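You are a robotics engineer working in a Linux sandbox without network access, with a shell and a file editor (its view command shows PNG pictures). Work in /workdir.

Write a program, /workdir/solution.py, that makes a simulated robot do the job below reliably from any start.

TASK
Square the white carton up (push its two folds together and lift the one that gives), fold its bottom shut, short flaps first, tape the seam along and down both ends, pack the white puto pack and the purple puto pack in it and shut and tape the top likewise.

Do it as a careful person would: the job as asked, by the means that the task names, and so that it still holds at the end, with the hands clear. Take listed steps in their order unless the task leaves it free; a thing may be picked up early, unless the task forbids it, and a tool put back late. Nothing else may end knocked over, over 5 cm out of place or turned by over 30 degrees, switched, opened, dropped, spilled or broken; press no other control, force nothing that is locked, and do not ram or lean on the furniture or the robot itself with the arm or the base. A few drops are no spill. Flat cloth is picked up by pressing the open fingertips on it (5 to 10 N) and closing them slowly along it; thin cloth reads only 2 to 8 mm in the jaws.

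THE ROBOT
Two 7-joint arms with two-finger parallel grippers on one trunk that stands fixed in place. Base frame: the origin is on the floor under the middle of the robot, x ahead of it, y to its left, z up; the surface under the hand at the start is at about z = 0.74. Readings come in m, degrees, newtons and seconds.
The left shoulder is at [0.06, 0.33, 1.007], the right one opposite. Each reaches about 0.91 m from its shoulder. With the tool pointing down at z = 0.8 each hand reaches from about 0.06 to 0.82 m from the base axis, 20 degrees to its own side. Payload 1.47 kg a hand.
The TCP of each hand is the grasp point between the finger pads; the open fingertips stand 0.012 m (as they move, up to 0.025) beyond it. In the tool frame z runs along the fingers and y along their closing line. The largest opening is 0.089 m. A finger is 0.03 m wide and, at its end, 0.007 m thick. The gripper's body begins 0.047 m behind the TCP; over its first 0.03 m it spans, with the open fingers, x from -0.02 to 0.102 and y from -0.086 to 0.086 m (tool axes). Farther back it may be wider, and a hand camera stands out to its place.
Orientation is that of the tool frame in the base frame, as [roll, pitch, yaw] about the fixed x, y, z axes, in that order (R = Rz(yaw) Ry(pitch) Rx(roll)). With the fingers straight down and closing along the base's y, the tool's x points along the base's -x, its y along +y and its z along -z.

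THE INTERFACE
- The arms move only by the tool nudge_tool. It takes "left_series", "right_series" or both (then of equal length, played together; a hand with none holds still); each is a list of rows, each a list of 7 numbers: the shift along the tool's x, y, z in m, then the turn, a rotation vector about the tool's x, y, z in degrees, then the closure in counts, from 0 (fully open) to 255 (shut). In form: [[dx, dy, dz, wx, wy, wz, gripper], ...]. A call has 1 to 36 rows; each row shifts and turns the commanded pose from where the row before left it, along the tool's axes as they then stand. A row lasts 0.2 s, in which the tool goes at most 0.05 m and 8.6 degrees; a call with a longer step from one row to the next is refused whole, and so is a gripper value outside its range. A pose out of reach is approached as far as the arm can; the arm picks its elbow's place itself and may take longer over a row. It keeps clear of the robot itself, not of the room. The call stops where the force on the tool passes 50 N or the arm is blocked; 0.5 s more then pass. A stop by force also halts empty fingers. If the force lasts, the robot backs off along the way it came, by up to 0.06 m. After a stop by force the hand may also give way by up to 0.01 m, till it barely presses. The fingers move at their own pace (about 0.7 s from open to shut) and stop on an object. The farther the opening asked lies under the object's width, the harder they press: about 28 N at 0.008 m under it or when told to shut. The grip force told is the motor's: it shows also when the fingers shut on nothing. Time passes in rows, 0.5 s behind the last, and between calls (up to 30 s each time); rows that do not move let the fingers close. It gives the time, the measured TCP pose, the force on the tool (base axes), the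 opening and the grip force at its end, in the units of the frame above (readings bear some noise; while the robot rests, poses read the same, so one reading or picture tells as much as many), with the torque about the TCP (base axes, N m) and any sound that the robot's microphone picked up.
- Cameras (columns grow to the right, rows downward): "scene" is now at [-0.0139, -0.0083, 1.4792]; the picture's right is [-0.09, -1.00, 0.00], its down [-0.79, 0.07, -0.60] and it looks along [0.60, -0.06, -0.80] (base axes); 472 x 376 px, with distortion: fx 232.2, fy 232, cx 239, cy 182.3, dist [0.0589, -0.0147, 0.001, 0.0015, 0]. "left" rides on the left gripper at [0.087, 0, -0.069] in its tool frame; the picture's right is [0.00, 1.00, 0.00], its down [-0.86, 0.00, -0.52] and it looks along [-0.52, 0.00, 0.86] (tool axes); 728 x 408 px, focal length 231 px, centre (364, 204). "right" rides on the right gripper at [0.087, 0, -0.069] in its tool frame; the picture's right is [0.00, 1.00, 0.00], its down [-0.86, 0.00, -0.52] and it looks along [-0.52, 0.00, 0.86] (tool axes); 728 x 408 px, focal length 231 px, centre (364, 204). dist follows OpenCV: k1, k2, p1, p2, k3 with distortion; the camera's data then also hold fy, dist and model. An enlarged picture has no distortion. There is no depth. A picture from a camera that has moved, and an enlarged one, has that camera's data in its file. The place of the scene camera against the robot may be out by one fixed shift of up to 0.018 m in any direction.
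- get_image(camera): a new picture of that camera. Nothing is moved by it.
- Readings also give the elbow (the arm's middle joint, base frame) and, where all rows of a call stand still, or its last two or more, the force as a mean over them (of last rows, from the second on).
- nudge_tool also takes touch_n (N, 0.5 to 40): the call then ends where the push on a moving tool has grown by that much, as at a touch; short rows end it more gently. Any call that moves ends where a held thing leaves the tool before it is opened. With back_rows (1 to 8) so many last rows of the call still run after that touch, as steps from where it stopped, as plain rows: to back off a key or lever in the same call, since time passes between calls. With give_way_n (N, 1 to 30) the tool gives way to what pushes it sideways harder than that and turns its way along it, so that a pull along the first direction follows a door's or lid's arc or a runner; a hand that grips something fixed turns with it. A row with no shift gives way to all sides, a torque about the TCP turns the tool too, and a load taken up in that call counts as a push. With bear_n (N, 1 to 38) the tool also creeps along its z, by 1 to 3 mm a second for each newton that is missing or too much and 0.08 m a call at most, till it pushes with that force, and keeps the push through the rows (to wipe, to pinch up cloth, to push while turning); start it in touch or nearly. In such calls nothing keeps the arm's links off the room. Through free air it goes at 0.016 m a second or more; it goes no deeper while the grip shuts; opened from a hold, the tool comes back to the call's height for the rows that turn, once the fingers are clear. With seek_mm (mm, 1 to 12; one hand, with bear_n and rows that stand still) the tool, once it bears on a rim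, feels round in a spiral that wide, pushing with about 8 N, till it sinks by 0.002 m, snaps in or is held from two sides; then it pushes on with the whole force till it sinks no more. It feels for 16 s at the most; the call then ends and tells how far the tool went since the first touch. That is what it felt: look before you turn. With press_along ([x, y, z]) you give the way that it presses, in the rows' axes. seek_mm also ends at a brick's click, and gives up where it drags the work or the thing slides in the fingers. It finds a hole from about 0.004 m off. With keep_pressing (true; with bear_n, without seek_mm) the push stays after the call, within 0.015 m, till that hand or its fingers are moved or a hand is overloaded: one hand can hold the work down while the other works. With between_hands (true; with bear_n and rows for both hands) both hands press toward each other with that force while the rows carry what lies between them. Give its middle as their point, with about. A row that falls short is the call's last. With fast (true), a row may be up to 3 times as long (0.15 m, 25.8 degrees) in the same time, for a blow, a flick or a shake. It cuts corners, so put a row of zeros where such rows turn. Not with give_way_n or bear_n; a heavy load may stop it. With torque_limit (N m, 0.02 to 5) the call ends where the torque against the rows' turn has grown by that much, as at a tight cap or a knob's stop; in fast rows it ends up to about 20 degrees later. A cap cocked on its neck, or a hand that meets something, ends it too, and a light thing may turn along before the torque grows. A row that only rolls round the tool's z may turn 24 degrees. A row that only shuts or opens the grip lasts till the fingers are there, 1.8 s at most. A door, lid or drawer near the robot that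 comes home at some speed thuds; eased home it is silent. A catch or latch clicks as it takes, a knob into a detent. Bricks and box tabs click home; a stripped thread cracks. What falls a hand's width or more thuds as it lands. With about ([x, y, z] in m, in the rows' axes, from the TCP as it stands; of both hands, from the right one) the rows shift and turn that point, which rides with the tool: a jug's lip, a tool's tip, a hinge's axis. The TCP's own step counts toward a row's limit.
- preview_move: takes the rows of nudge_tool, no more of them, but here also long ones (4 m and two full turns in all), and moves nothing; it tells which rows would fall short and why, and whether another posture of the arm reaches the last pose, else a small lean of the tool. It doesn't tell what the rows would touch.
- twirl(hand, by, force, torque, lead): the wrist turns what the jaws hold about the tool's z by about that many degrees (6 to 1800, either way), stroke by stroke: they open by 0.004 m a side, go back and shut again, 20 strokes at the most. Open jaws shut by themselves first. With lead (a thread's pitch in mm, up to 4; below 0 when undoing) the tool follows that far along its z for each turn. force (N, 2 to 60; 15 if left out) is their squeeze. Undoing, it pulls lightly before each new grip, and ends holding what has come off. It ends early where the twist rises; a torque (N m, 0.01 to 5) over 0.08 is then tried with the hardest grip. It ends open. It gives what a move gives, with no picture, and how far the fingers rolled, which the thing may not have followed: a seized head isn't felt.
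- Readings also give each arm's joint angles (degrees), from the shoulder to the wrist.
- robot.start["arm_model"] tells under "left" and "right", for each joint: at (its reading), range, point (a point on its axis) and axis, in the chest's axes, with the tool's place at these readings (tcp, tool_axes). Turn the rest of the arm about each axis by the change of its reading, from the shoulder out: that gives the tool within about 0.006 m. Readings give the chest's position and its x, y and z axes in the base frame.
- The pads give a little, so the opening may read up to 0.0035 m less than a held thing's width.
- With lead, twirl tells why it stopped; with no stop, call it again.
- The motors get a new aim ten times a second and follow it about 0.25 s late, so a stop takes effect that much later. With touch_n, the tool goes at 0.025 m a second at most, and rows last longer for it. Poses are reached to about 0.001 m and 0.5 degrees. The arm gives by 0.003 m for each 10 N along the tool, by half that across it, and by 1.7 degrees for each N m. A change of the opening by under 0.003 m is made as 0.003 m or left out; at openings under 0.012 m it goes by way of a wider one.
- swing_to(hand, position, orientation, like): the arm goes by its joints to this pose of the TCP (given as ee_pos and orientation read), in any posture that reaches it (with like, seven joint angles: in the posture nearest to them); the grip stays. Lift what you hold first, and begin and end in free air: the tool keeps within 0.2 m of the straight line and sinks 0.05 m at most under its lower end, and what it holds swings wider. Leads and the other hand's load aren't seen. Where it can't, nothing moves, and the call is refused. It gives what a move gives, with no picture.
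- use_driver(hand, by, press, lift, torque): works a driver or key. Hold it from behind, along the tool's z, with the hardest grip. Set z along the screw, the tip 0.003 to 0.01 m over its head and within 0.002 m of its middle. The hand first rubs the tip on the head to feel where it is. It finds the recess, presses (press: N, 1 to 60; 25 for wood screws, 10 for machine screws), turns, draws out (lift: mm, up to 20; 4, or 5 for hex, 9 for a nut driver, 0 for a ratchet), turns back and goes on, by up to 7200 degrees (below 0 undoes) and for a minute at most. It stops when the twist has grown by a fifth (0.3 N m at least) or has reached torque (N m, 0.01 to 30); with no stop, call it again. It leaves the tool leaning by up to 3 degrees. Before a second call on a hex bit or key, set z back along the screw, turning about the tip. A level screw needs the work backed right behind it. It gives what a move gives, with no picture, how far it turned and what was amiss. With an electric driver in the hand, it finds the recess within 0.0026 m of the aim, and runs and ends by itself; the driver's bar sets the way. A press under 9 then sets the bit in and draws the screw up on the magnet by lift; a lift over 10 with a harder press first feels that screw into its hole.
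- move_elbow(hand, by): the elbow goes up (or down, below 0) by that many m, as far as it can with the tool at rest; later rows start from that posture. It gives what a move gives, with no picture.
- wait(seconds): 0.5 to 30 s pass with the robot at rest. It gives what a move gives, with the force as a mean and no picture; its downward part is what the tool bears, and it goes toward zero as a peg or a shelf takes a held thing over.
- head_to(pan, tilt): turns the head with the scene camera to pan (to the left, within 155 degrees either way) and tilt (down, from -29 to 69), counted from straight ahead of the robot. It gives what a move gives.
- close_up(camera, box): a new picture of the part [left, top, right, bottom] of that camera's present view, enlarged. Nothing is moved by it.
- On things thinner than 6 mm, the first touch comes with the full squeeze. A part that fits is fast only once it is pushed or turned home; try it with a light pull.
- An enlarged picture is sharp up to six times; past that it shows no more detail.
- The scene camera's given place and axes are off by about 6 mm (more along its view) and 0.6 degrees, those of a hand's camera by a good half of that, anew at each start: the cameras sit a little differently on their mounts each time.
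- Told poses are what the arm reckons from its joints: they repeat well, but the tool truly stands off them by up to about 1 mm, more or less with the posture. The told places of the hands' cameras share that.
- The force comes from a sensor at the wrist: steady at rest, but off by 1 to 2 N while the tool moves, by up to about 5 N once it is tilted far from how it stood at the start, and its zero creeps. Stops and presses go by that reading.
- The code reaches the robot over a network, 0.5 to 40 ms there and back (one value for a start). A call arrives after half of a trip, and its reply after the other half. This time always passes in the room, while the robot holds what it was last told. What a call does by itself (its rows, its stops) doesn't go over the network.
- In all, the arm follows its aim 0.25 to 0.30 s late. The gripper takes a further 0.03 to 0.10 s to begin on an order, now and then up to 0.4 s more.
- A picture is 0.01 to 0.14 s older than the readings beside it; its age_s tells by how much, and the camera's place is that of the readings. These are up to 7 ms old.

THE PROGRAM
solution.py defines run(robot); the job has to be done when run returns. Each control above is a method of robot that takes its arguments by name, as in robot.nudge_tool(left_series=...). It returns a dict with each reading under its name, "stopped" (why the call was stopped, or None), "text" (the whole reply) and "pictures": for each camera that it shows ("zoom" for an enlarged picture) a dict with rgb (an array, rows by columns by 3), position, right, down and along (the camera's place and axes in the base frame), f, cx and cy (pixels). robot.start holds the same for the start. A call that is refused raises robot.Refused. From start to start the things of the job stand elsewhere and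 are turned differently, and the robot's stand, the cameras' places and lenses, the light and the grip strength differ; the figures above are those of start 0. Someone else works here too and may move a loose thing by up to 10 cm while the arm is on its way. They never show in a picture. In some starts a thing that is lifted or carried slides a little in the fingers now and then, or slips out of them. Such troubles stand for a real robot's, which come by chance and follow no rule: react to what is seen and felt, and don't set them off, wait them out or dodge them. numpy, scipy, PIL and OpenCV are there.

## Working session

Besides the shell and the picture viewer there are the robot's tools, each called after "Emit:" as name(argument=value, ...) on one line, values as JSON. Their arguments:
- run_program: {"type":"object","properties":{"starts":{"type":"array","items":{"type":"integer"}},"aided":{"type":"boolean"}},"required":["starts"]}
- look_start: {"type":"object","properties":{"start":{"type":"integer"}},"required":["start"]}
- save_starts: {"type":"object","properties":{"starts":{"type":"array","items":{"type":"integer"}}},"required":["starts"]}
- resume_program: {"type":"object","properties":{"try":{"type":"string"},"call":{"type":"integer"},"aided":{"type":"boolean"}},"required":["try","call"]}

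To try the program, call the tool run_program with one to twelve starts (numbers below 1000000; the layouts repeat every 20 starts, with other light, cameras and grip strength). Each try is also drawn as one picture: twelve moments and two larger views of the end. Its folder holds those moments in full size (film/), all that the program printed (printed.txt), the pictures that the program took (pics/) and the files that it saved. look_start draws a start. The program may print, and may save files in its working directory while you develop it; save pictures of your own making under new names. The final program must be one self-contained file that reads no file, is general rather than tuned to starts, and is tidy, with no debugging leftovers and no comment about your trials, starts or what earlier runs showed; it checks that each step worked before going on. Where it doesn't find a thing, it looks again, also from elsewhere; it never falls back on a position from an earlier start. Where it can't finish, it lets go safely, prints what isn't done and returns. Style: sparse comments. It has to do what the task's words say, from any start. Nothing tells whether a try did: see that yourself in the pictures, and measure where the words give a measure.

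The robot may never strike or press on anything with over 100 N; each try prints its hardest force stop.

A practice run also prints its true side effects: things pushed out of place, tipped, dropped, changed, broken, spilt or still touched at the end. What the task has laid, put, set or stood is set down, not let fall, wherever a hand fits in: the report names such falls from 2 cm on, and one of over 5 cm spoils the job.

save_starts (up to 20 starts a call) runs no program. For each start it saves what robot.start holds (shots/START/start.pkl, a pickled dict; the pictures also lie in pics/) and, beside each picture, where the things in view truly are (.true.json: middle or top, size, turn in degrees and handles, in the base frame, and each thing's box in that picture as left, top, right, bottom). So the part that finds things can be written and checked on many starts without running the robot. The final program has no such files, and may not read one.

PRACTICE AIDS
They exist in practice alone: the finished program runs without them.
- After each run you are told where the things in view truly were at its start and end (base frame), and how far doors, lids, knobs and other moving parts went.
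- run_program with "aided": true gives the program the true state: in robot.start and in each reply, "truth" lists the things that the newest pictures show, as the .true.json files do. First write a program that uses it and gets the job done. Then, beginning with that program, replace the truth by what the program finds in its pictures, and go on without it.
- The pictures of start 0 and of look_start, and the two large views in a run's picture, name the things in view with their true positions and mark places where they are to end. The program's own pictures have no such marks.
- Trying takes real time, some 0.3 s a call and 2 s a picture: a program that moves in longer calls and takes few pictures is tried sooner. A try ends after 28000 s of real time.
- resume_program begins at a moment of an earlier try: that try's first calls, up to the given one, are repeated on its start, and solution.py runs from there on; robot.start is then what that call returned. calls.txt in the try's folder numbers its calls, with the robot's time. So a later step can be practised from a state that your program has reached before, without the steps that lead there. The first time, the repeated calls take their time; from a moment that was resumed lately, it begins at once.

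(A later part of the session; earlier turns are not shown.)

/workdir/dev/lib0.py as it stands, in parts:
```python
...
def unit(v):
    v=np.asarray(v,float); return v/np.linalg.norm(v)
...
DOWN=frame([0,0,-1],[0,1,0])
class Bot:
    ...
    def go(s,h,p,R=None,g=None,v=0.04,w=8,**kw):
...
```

View /workdir/runs/003_start0/film.png

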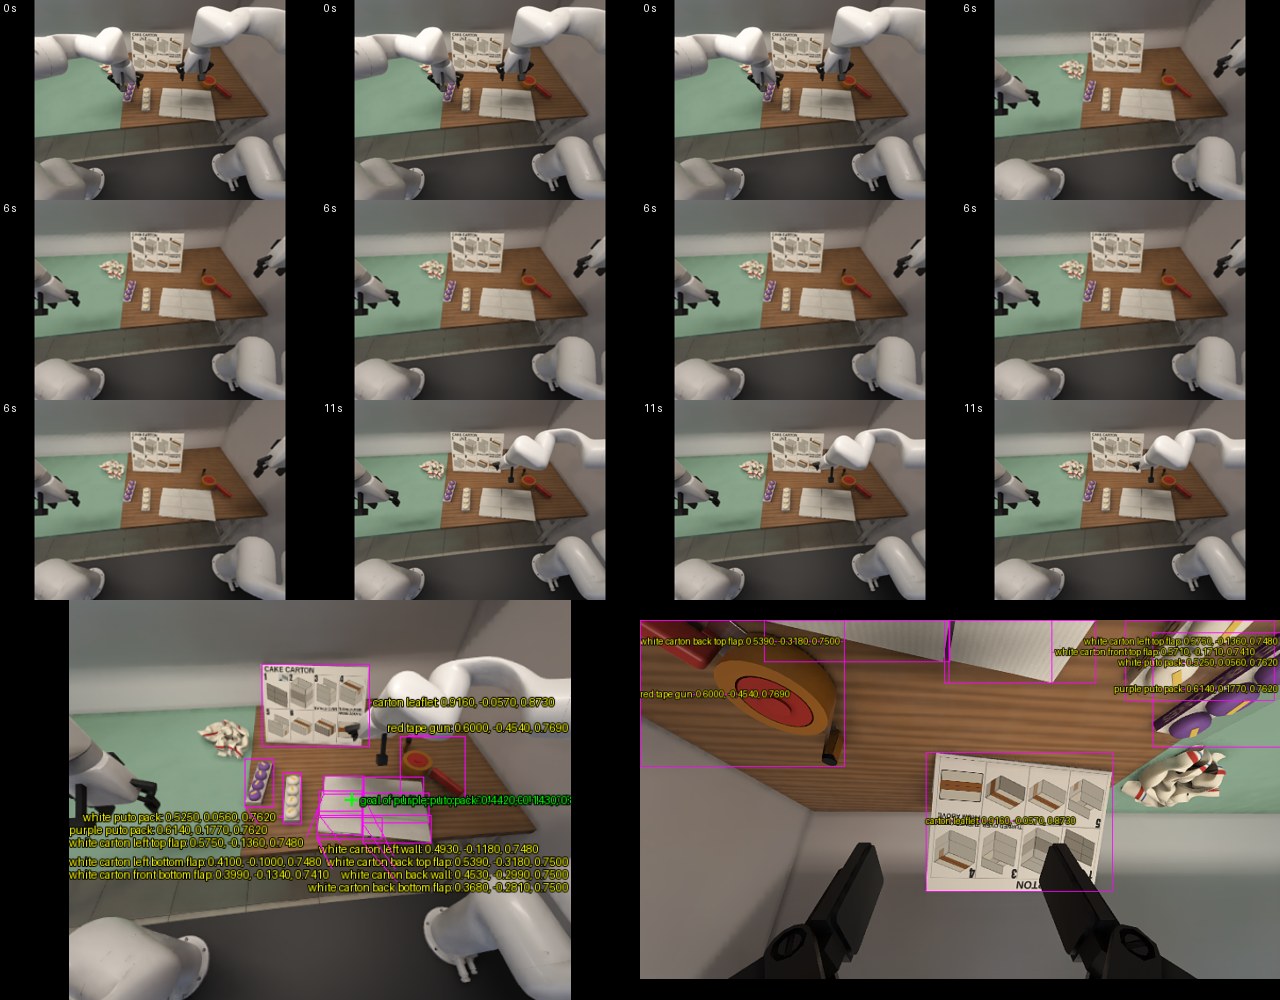

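View /workdir/runs/003_start0/pics/004_zoom.png

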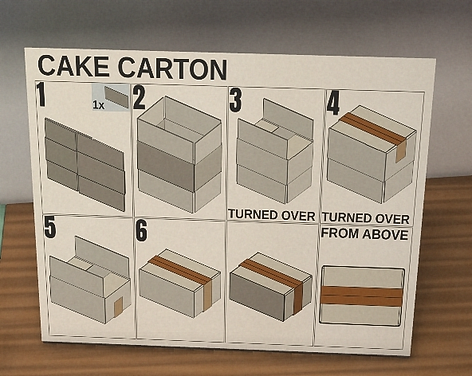

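View /workdir/runs/003_start0/pics/005_zoom.png

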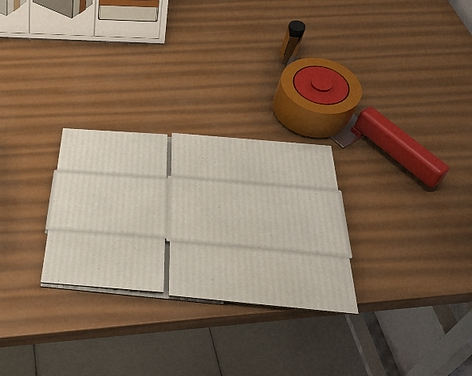

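View /workdir/runs/003_start0/pics/007_right.png

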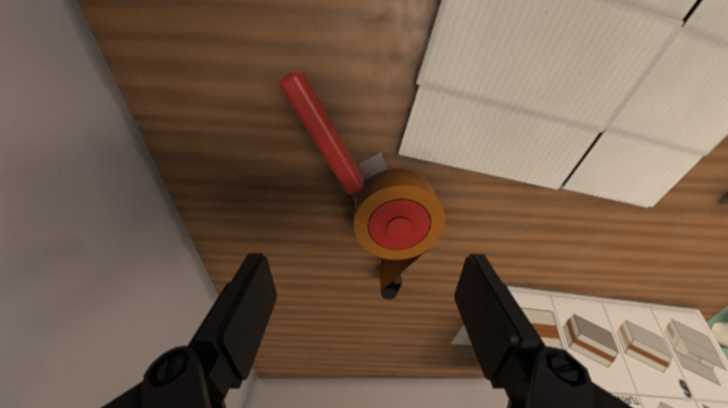

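View /workdir/runs/003_start0/pics/011_zoom.png

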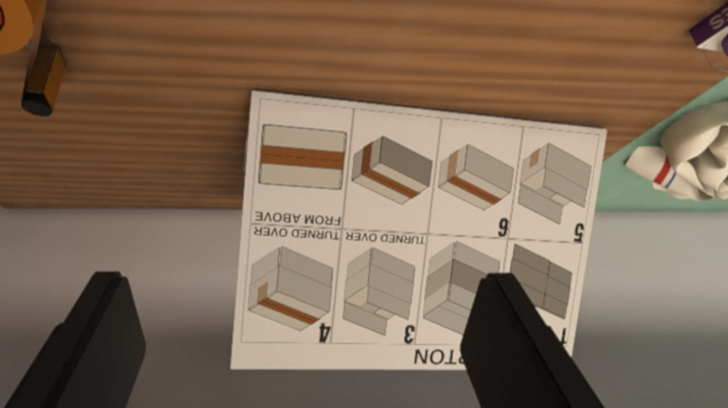

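```bash
cd /workdir && cat >> dev/lib0.py <<'E'
    def lookat(s,h,target,az,el,dist,zoom=None):
        # camera at target + dist*(dir); tool x toward 'up/away'
        d=-np.array([np.cos(np.radians(el))*np.cos(np.radians(az)),np.cos(np.radians(el))*np.sin(np.radians(az)),np.sin(np.radians(el))])
        right=np.array([np.sin(np.radians(az)),-np.cos(np.radians(az)),0])
        down=np.cross(d,right)
        Cw=np.column_stack([right,down,d]); Ct=np.column_stack([[0,1,0],unit([-0.856,0,-0.517]),unit([-0.517,0,0.856])])
        R=Cw@Ct.T
        p=np.asarray(target)-d*dist-R@np.array([0.087,0,-0.069])
        print('look',p.round(3))
        s.go(h,p,R)
        if zoom: s.r.close_up(camera=h,box=[364-zoom,204-int(zoom*.56),364+zoom,204+int(zoom*.56)])
        else: s.r.get_image(camera=h)
E
cat dev/lib0.py > solution.py; cat >> solution.py <<'E'

def run(robot):
    b=Bot(robot)
    b.go('left',[0.35,0.4,1.0],DOWN)
    G=np.array([0.6,-0.454,0.769])
    b.lookat('right',G,208,89.9,0.30,170)
    b.lookat('right',G+[0.06,0.04,0],208,89.9,0.25,130)
    b.lookat('right',G,208,50,0.28,170)
    b.lookat('right',G,118,45,0.28,170)
    b.lookat('right',G,118,25,0.30,170)
    b.lookat('right',G,208,70,0.32,170)
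    b.lookat('right',G,270,45,0.28,170)
    b.lookat('right',G,208,89.9,0.32,170)
    b.go('right',[0.35,-0.4,1.0],DOWN)
    b.go('left',[0.35,0.2,1.0],DOWN)
    C=np.array([0.477,-0.192,0.745])
    b.lookat('left',C+[-0.12,0.15,0],168,45,0.22,150)
    b.lookat('left',C+[0.03,0.15,0],90,45,0.22,150)
    b.lookat('left',[0.525,0.056,0.76],90,45,0.25,150)
    b.lookat('left',[0.57,0.11,0.76],180,80,0.25,190)
E
```

```text
(no output)
```

Emit:
run_program(starts=[0], aided=true)

```text
start 0: the program ran to its end; ended at 33 s after 27 calls; force stops 0; side effects: none; picture: runs/004_start0/film.png
truly, at the start (base frame, m): white carton middle [0.485, -0.153, 0.741], turned -102.0 degrees; white puto pack middle [0.525, 0.056, 0.762], turned -4.0 degrees; white carton inside top [0.442, -0.143, 0.818], turned -102.0 degrees; purple puto pack middle [0.614, 0.177, 0.762], turned -11.0 degrees; white carton front bottom flap middle [0.399, -0.134, 0.741], turned to 0.0 degrees (shut 90.0, open 0.0); white carton back bottom flap middle [0.368, -0.281, 0.75], turned to 0.0 degrees (shut 90.0, open 0.0); white carton left bottom flap middle [0.41, -0.1, 0.748], turned to 0.0 degrees (shut 90.0, open 0.0); white carton back wall middle [0.453, -0.299, 0.75], turned to 178.0 degrees (shut 90.0, open 0.0); white carton left wall middle [0.493, -0.118, 0.748], turned to 2.0 degrees (shut 90.0, open 0.0); white carton front top flap middle [0.571, -0.171, 0.741], turned to 0.0 degrees (shut 90.0, open 0.0); white carton back top flap middle [0.539, -0.318, 0.75], turned to 0.0 degrees (shut 90.0, open 0.0); white carton left top flap middle [0.575, -0.136, 0.748], turned to 0.0 degrees (shut 90.0, open 0.0); red tape gun middle [0.6, -0.454, 0.769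], turned 28.0 degrees
truly, at the end (base frame, m): white carton middle [0.485, -0.153, 0.741], turned -102.0 degrees; white puto pack middle [0.525, 0.056, 0.762], turned -4.0 degrees; white carton inside top [0.442, -0.143, 0.818], turned -102.0 degrees; purple puto pack middle [0.614, 0.177, 0.762], turned -11.0 degrees; white carton back bottom flap middle [0.368, -0.281, 0.75], turned to 0.0 degrees (shut 90.0, open 0.0); white carton back wall middle [0.453, -0.299, 0.75], turned to 178.0 degrees (shut 90.0, open 0.0); white carton left wall middle [0.493, -0.118, 0.748], turned to 2.0 degrees (shut 90.0, open 0.0); white carton left top flap middle [0.575, -0.136, 0.748], turned to 0.0 degrees (shut 90.0, open 0.0); white carton left bottom flap middle [0.41, -0.1, 0.748], turned to 0.0 degrees (shut 90.0, open 0.0); white carton back top flap middle [0.539, -0.318, 0.75], turned to 0.0 degrees (shut 90.0, open 0.0); white carton front top flap middle [0.571, -0.171, 0.741], turned to 0.0 degrees (shut 90.0, open 0.0); white carton front bottom flap middle [0.399, -0.134, 0.741], turned to 0.0 degrees (shut 90.0, open 0.0); red tape gun middle [0.6, -0.454, 0.769], turned 28.0 degrees; carton leaflet middle [0.916, -0.057, 0.873], turned -100.0 degrees; steamer cloth middle [0.872, 0.315, 0.767], its own corners [[0.794, 0.368, 0.743], [0.761, 0.264, 0.742], [0.906, 0.244, 0.74], [0.9, 0.453, 0.787]], 25% lying open
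truly, parts that move: white carton front bottom flap turns from 90 (shut) to 0 (open) degrees: 0 at the start, 0 to 0 on the way, 0 at the end; white carton back bottom flap turns from 90 (shut) to 0 (open) degrees: 0 at the start, 0 to 0 on the way, 0 at the end; white carton left bottom flap turns from 90 (shut) to 0 (open) degrees: 0 at the start, 0 to 0 on the way, 0 at the end; white carton back wall turns from 90 (shut) to 0 (open) degrees: 178 at the start, 178 to 178 on the way, 178 at the end; white carton left wall turns from 90 (shut) to 0 (open) degrees: 2 at the start, 2 to 2 on the way, 2 at the end; white carton front top flap turns from 90 (shut) to 0 (open) degrees: 0 at the start, 0 to 0 on the way, 0 at the end; white carton back top flap turns from 90 (shut) to 0 (open) degrees: 0 at the start, 0 to 0 on the way, 0 at the end; white carton left top flap turns from 90 (shut) to 0 (open) degrees: 0 at the start, 0 to 0 on the way, 0 at the end
left err [ 0.0004 -0.0005  0.0005]
look [ 0.634 -0.436  0.965]
right err [-0.0387  0.0434  0.0142]
look [ 0.694 -0.396  0.915]
right err [-0.0977  0.0035  0.0633]
look [ 0.526 -0.493  0.929]
right err [0.0132 0.0198 0.0102]
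look [ 0.554 -0.368  0.921]
right err [ 0.0001 -0.0001  0.0003]
look [ 0.524 -0.312  0.887]
right err [ 0.0004 -0.0006  0.0007]
look [ 0.567 -0.472  0.985]
right err [-0.0013  0.0075 -0.0046]
look [ 0.6   -0.551  0.921]
right err [-0.0345  0.0869  0.0597]
look [ 0.634 -0.436  0.985]
right err [-0.0661 -0.028  -0.0045]
right err [-0.0007 -0.0003 -0.0006]
left err [-0.0003  0.001   0.0003]
look [ 0.304 -0.031  0.854]
left err [-0.0013  0.0001 -0.0003]
look [0.507 0.013 0.854]
left err [-0.0361 -0.0094 -0.0002]
look [0.525 0.132 0.891]
left err [-0.0492 -0.1166 -0.0329]
look [0.583 0.11  0.91 ]
left err [0.0003 0.0008 0.0004]
```

```bash
cd /workdir && cat > dev/mont.py <<'E'
import sys,cv2,numpy as np,glob,os
def mont(files,out,cols=2,w=None):
    ims=[]
    for f in files:
        im=cv2.imread(f)
        if w: im=cv2.resize(im,(w,int(im.shape[0]*w/im.shape[1])),interpolation=cv2.INTER_AREA if w<im.shape[1] else cv2.INTER_CUBIC)
        cv2.putText(im,os.path.basename(f)[:-4],(3,14),0,0.5,(0,255,255),1); ims.append(im)
    H=max(i.shape[0] for i in ims);W=max(i.shape[1] for i in ims)
    rows=(len(ims)+cols-1)//cols
    M=np.zeros((rows*H,cols*W,3),np.uint8)
    for k,i in enumerate(ims): M[k//cols*H:k//cols*H+i.shape[0],k%cols*W:k%cols*W+i.shape[1]]=i
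    cv2.imwrite(out,M)
if __name__=='__main__':
    mont(sys.argv[3:],'/workdir/dev/m.png',int(sys.argv[1]),int(sys.argv[2]))
E
python3 dev/mont.py 2 728 $(ls runs/004_start0/pics/*zoom.png | head -8); cp dev/m.png dev/m1.png;  python3 dev/mont.py 2 728 $(ls runs/004_start0/pics/*zoom.png | tail -4)
```

```text
(no output)
```

View /workdir/dev/m1.png

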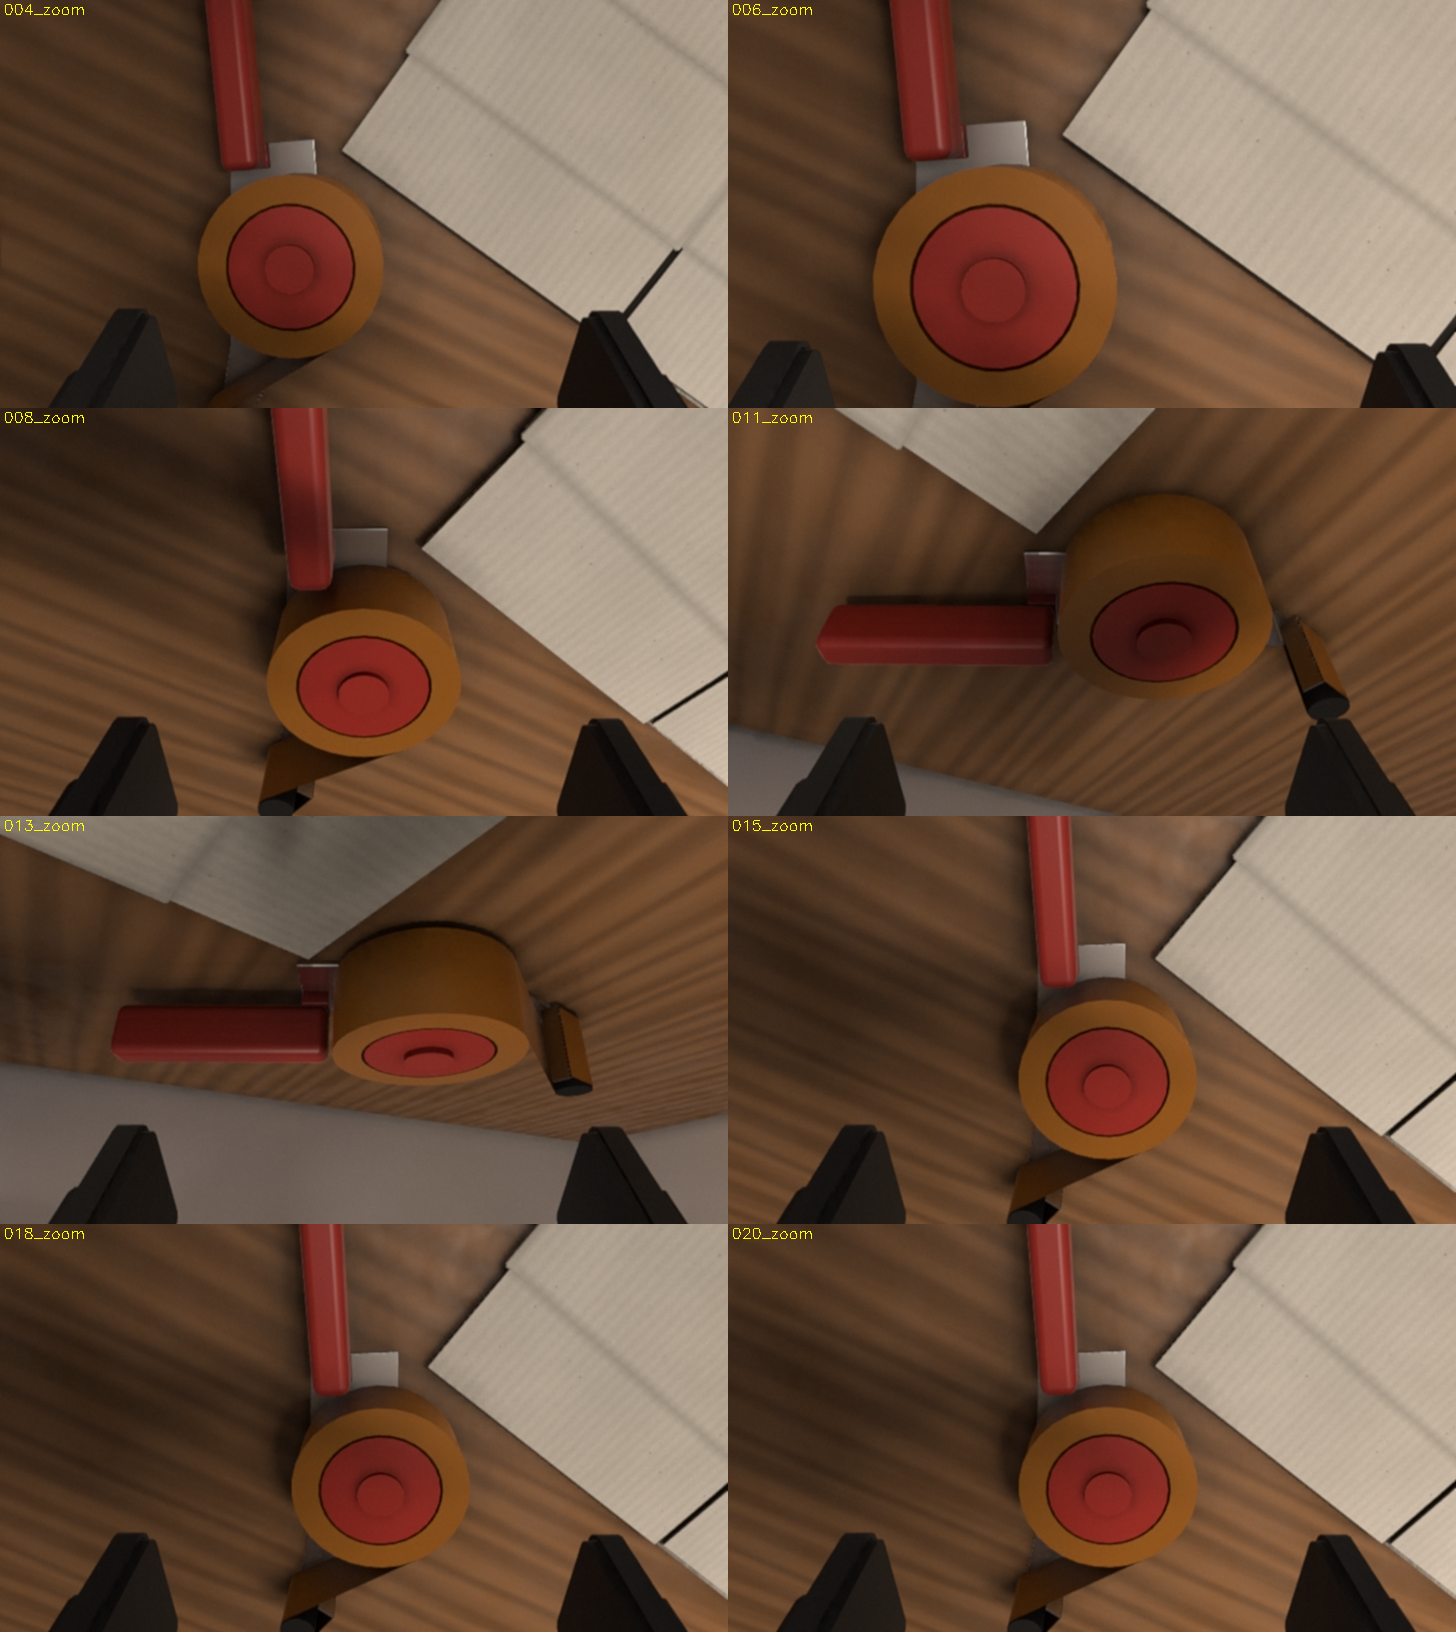

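View /workdir/dev/m.png

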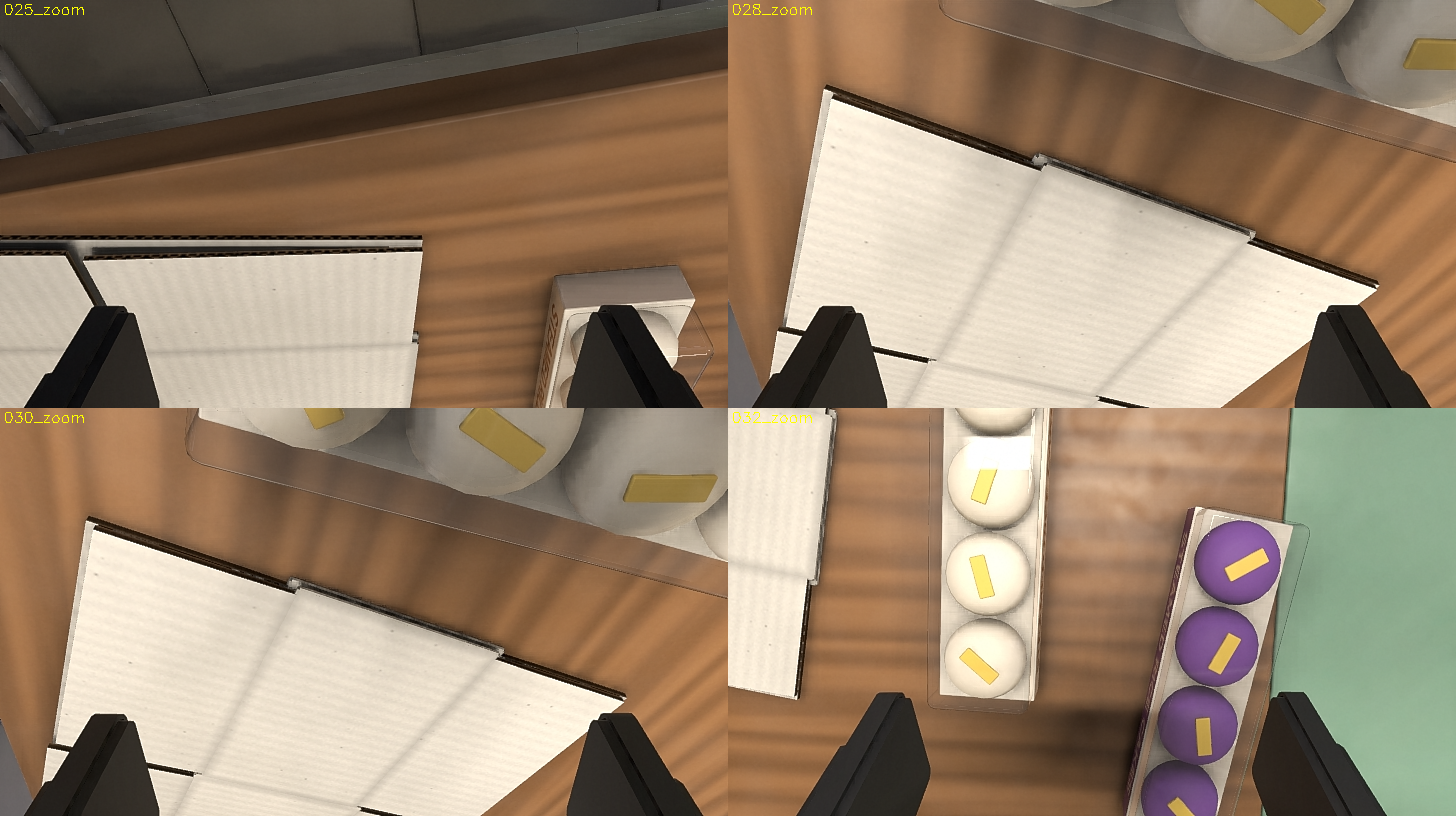

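```bash
cd /workdir && cat > dev/lib1.py <<'E'
import numpy as np, cv2
from scipy.spatial.transform import Rotation as Rot

HANDS=('left','right')
TABLE=0.74
def V(*a): return np.array(a,float)
def unit(v):
    v=np.asarray(v,float); return v/np.linalg.norm(v)
def frame(z,x):
    z=unit(z); x=np.asarray(x,float); x=unit(x-z*(x@z)); return np.column_stack([x,np.cross(z,x),z])
def Rax(ax,a): return Rot.from_rotvec(unit(ax)*np.radians(a)).as_matrix()
def Rz(a): return Rax([0,0,1],a)
X,Y,Z=np.eye(3)
DOWN=frame(-Z,-X)
np.set_printoptions(precision=4,suppress=True,linewidth=160)

class Bot:
    def __init__(s,robot):
        s.r=robot; s.last=robot.start; s.cmd={}; s.truth={}
        s.grip={h:int(np.clip(round(255*(1-s.last[h+'_finger_gap']/0.0887)),0,255)) for h in HANDS}
        for h in HANDS:
            s.sync(h)
            if s.last[h+'_grip_force']>5: s.grip[h]=255
        s.take(robot.start)
    def take(s,r):
        if 'left_ee_pos' in r: s.last=r
        for t in r.get('truth') or []: s.truth[t['name']]=t
        return r
    def meas(s,h):
        return np.array(s.last[h+'_ee_pos'],float),Rot.from_euler('xyz',s.last[h+'_orientation'],degrees=True).as_matrix()
    def force(s,h): return np.array(s.last[h+'_wrist_force'])
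    def sync(s,h): s.cmd[h]=s.meas(h)
    def play(s,paths,v=0.04,w=8,tag='',**kw):
        """paths: hand -> list of (p,R[,grip]); all lists of equal length, played together."""
        n=len(next(iter(paths.values())))
        rows={h:[] for h in paths}; cur={h:s.cmd[h] for h in paths}
        for i in range(n):
            k=1;seg={}
            for h,pl in paths.items():
                p0,R0=cur[h]; wp=pl[i]
                p=p0 if wp[0] is None else np.asarray(wp[0],float); R=R0 if wp[1] is None else wp[1]
                if len(wp)>2 and wp[2] is not None: s.grip[h]=wp[2]
                rv=Rot.from_matrix(R0.T@R).as_rotvec(); seg[h]=(p0,R0,p,rv); cur[h]=(p,R)
                k=max(k,int(np.ceil(max(np.linalg.norm(p-p0)/v,np.degrees(np.linalg.norm(rv))/w)-1e-6)))
            for h,(p0,R0,p,rv) in seg.items():
                for j in range(k):
                    Rc=R0@Rot.from_rotvec(rv*j/k).as_matrix()
                    rows[h].append([*map(float,Rc.T@(p-p0)/k),*map(float,np.degrees(rv/k)),int(s.grip[h])])
        N=len(next(iter(rows.values()))); parts=-(-N//36); m=-(-N//parts)
        for i in range(0,N,m):
            s.take(s.r.nudge_tool(**{h+'_series':r[i:i+m] for h,r in rows.items()},**kw))
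            if s.last['stopped']: break
        msg=''
        for h in paths:
            p,R=s.meas(h); e=p-cur[h][0]; a=np.degrees(Rot.from_matrix(R.T@cur[h][1]).magnitude())
            s.cmd[h]=cur[h]
            if s.last['stopped'] or kw.get('bear_n') or kw.get('give_way_n') or np.linalg.norm(e)>0.012 or a>5: s.sync(h)
            msg+=f" {h[0]} p{p} e{(e*1000).round(1)} a{a:.1f} F{s.force(h)} g{s.last[h+'_finger_gap']}"
        print(f"{s.last['time']:.1f} {tag}{msg}",s.last['stopped'] or '',s.last.get('sound') or '')
        return s.last
    def go(s,h,p,R=None,g=None,**kw): return s.play({h:[(p,R,g)]},**kw)
    def by(s,h,d,**kw): return s.go(h,s.cmd[h][0]+np.asarray(d,float),**kw)
    def hold(s,h,g,n=1): return s.play({h:[(None,None,g)]*n})
    def pic(s,cam,box=None):
        r=s.take(s.r.close_up(camera=cam,box=box) if box else s.r.get_image(camera=cam))
        return next(iter(r['pictures'].values()))
    def joints(s,h): return np.array(s.last[h+'_joint angles'])
    def state(s):
        T=s.truth
        print('   ',{n.replace('white carton ','').replace(' flap',''):t['now'] for n,t in T.items() if 'now' in t},T.get('white carton'))
E
cat dev/lib1.py > solution.py; cat >> solution.py <<'E'

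def run(robot):
    b=Bot(robot)
    b.go('left',[0.35,0.3,0.85],DOWN,255)
    b.go('left',[0.35,0.3,0.78],DOWN,255)
    r=b.go('left',[0.35,0.3,0.73],touch_n=5,v=0.005); print(r['text'])
    b.hold('left',255,3)
    b.by('left',[0,0,-0.004])
    b.hold('left',255,3)
    b.hold('left',255,3)
    b.by('left',[0,0,0.002])
    b.by('left',[0,0,0.002])
    b.by('left',[0,0,0.02])
    for g in (0,64,128,192):
        b.hold('left',g)
        b.go('left',[0.35,0.3,0.73],touch_n=3,v=0.004)
        b.by('left',[0,0,0.02])
    b.go('left',[0.35,0.3,0.95],DOWN,0)
    r=robot.preview_move(right_series=[[0,0,0,0,0,170,0],[0,0,0,0,0,170,0]]); print(r['text']); print({k:v for k,v in r.items() if k not in('text','truth')})
    r=robot.preview_move(right_series=[[0,0,0,0,0,-100,0]]); print(r['text'])
    # far-side views of the gun's tip
    tip=V(0.6,-0.454,0.769)+Rz(28)@V(0.135,-0.02,0)
    b.go('right',[0.5,-0.35,1.0],Rz(-90)@DOWN)
    for az,el,d in ((90,88,0.17),(45,88,0.17),(28,88,0.17),(28,60,0.17),(75,60,0.17),(118,55,0.17),(75,40,0.2),(-20,60,0.17)):
        dd=-V(np.cos(np.radians(el))*np.cos(np.radians(az)),np.cos(np.radians(el))*np.sin(np.radians(az)),np.sin(np.radians(el)))
        right=V(np.sin(np.radians(az)),-np.cos(np.radians(az)),0)
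        R=np.column_stack([right,np.cross(dd,right),dd])@np.column_stack([[0,1,0],unit([-0.856,0,-0.517]),unit([-0.517,0,0.856])]).T
        b.go('right',tip-dd*(d+0.03)-R@V(0.087,0,-0.069),R); print(b.joints('right'))
        b.pic('right',[364-70,204-40,364+70,204+40])
E
```

```text
(no output)
```

Emit:
run_program(starts=[0])

```text
start 0: the program ran to its end; ended at 48 s after 42 calls; force stops 0; side effects: none; picture: runs/005_start0/film.png
truly, at the start (base frame, m): white carton middle [0.485, -0.153, 0.741], turned -102.0 degrees; white puto pack middle [0.525, 0.056, 0.762], turned -4.0 degrees; white carton inside top [0.442, -0.143, 0.818], turned -102.0 degrees; purple puto pack middle [0.614, 0.177, 0.762], turned -11.0 degrees; white carton front bottom flap middle [0.399, -0.134, 0.741], turned to 0.0 degrees (shut 90.0, open 0.0); white carton back bottom flap middle [0.368, -0.281, 0.75], turned to 0.0 degrees (shut 90.0, open 0.0); white carton left bottom flap middle [0.41, -0.1, 0.748], turned to 0.0 degrees (shut 90.0, open 0.0); white carton back wall middle [0.453, -0.299, 0.75], turned to 178.0 degrees (shut 90.0, open 0.0); white carton left wall middle [0.493, -0.118, 0.748], turned to 2.0 degrees (shut 90.0, open 0.0); white carton front top flap middle [0.571, -0.171, 0.741], turned to 0.0 degrees (shut 90.0, open 0.0); white carton back top flap middle [0.539, -0.318, 0.75], turned to 0.0 degrees (shut 90.0, open 0.0); white carton left top flap middle [0.575, -0.136, 0.748], turned to 0.0 degrees (shut 90.0, open 0.0); red tape gun middle [0.6, -0.454, 0.769], turned 28.0 degrees
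truly, at the end (base frame, m): white carton middle [0.485, -0.153, 0.741], turned -102.0 degrees; white puto pack middle [0.525, 0.056, 0.762], turned -4.0 degrees; white carton inside top [0.442, -0.143, 0.818], turned -102.0 degrees; purple puto pack middle [0.614, 0.177, 0.762], turned -11.0 degrees; red tape gun middle [0.6, -0.454, 0.769], turned 28.0 degrees; white carton back top flap middle [0.539, -0.318, 0.75], turned to 0.0 degrees (shut 90.0, open 0.0); white carton right top flap middle [0.529, -0.351, 0.744], turned to -0.0 degrees (shut 90.0, open 0.0); white carton front top flap middle [0.571, -0.171, 0.741], turned to 0.0 degrees (shut 90.0, open 0.0); white carton back wall middle [0.453, -0.299, 0.75], turned to 178.0 degrees (shut 90.0, open 0.0); white carton left top flap middle [0.575, -0.136, 0.748], turned to 0.0 degrees (shut 90.0, open 0.0); carton leaflet middle [0.916, -0.057, 0.873], turned -100.0 degrees; white carton left wall middle [0.493, -0.118, 0.748], turned to 2.0 degrees (shut 90.0, open 0.0); white carton back bottom flap middle [0.368, -0.281, 0.75], turned to 0.0 degrees (shut 90.0, open 0.0)
truly, parts that move: white carton front bottom flap turns from 90 (shut) to 0 (open) degrees: 0 at the start, 0 to 0 on the way, 0 at the end; white carton back bottom flap turns from 90 (shut) to 0 (open) degrees: 0 at the start, 0 to 0 on the way, 0 at the end; white carton left bottom flap turns from 90 (shut) to 0 (open) degrees: 0 at the start, 0 to 0 on the way, 0 at the end; white carton back wall turns from 90 (shut) to 0 (open) degrees: 178 at the start, 178 to 178 on the way, 178 at the end; white carton left wall turns from 90 (shut) to 0 (open) degrees: 2 at the start, 2 to 2 on the way, 2 at the end; white carton front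 top flap turns from 90 (shut) to 0 (open) degrees: 0 at the start, 0 to 0 on the way, 0 at the end; white carton back top flap turns from 90 (shut) to 0 (open) degrees: 0 at the start, 0 to 0 on the way, 0 at the end; white carton left top flap turns from 90 (shut) to 0 (open) degrees: 0 at the start, 0 to 0 on the way, 0 at the end
w 5 (left hand): the force on the tool changed by as much as was asked; the commanded pose now lies on the row's line, as far along as the tool got 
19.2  l p[0.3495 0.2993 0.779 ] e[-0.7 -0.4 -0.6] a0.1 F[ 0.2  0.2 -0.1] g0.0669  
20.2  l p[0.3495 0.2993 0.779 ] e[-0.7 -0.4 -0.6] a0.1 F[ 0.1  0.  -0.1] g0.0441  
21.9  l p[0.3493 0.2996 0.7638] e[-0.7 -0.4 33.8] a0.2 F[0.  0.2 0.7] g0.0441 stopped in row 6 (left hand): the force on the tool changed by as much as was asked; the commanded pose now lies on the row's line, as far along as the tool got 
22.7  l p[0.35   0.2992 0.7834] e[ 0.7 -0.4 -0.4] a0.1 F[ 0.  -0.1 -0.1] g0.0441  
23.7  l p[0.3499 0.2992 0.7834] e[ 0.6 -0.4 -0.4] a0.1 F[ 0.1 -0.1 -0.1] g0.022  
25.6  l p[0.3496 0.2998 0.7653] e[-0.4 -0.2 35.3] a0.1 F[ 0.1 -0.1  0.4] g0.022 stopped in row 7 (left hand): the force on the tool changed by as much as was asked; the commanded pose now lies on the row's line, as far along as the tool got 
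26.4  l p[0.3497 0.2993 0.7852] e[ 0.1 -0.5 -0.1] a0.1 F[0.2 0.  0.1] g0.022  
27.9  l p[0.3504 0.3006 0.9498] e[ 0.4  0.6 -0.2] a0.2 F[ 0.2 -0.1 -0.1] g0.0887  
every row is in reach
{'stopped': None, 'every row is in reach': '', 'pictures': {}}
right hand would fall short: row 1 (row 1: the arm would meet the robot's body; short by 0.0 m and 13.0 degrees; another posture of the arm reaches the last pose)
30.9  r p[ 0.5003 -0.3507  0.9997] e[ 0.3 -0.7 -0.3] a0.1 F[ 0.1 -0.3  0.1] g0.0887  
33.9  r p[ 0.7292 -0.4419  0.8671] e[0.6 1.8 0.8] a0.1 F[-0.3 -0.2  0.2] g0.0887  
[  -7.    65.6  -36.1   39.7   58.3   95.8 -120. ]
36.5  r p[ 0.7045 -0.4336  0.8651] e[ 1.  -0.3 -1.2] a0.3 F[ 0.  -0.1  0.2] g0.0887  
[ 19.3  42.9 -47.1  91.8  68.3  61.5 -99.3]
37.9  r p[ 0.6978 -0.4244  0.8662] e[ 0.5  0.5 -0.1] a0.2 F[0.2 0.  0. ] g0.0887  
[ 29.3  39.7 -51.5 101.3  71.7  49.4 -86. ]
39.4  r p[ 0.7422 -0.4009  0.8716] e[0.9 0.6 0.1] a0.2 F[ 0.   0.1 -0.1] g0.0887  
[ 19.3  60.6 -53.5  57.6  46.4  79.3 -52.3]
41.2  r p[ 0.733  -0.3942  0.8713] e[ 0.7  0.2 -0.2] a0.1 F[ 0.  -0.1  0.2] g0.0887  
[ 19.2  57.  -48.3  61.   41.2  77.2 -98.2]
43.0  r p[ 0.7181 -0.3866  0.8696] e[ 0.4  1.1 -0.3] a0.2 F[-0.2 -0.1  0.2] g0.0887  
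[  24.4   50.6  -45.3   72.5   32.8   68.1 -138.6]
44.8  r p[ 0.7471 -0.3379  0.879 ] e[-0.   1.3 -0.7] a0.3 F[-0.2 -0.1 -0.1] g0.0887  
[ 19.9  70.  -52.5  34.   29.8  90.7 -81.1]
48.1  r p[ 0.7421 -0.4121  0.8721] e[0.  1.1 0.6] a0.4 F[-0.1 -0.1 -0.1] g0.0887  
[  3.8  51.1 -19.5  59.3  15.9  70.7   6.4]
```

```bash
cd /workdir; python3 dev/mont.py 2 728 $(ls runs/005_start0/pics/*zoom.png | head -8)
```

```text
(no output)
```

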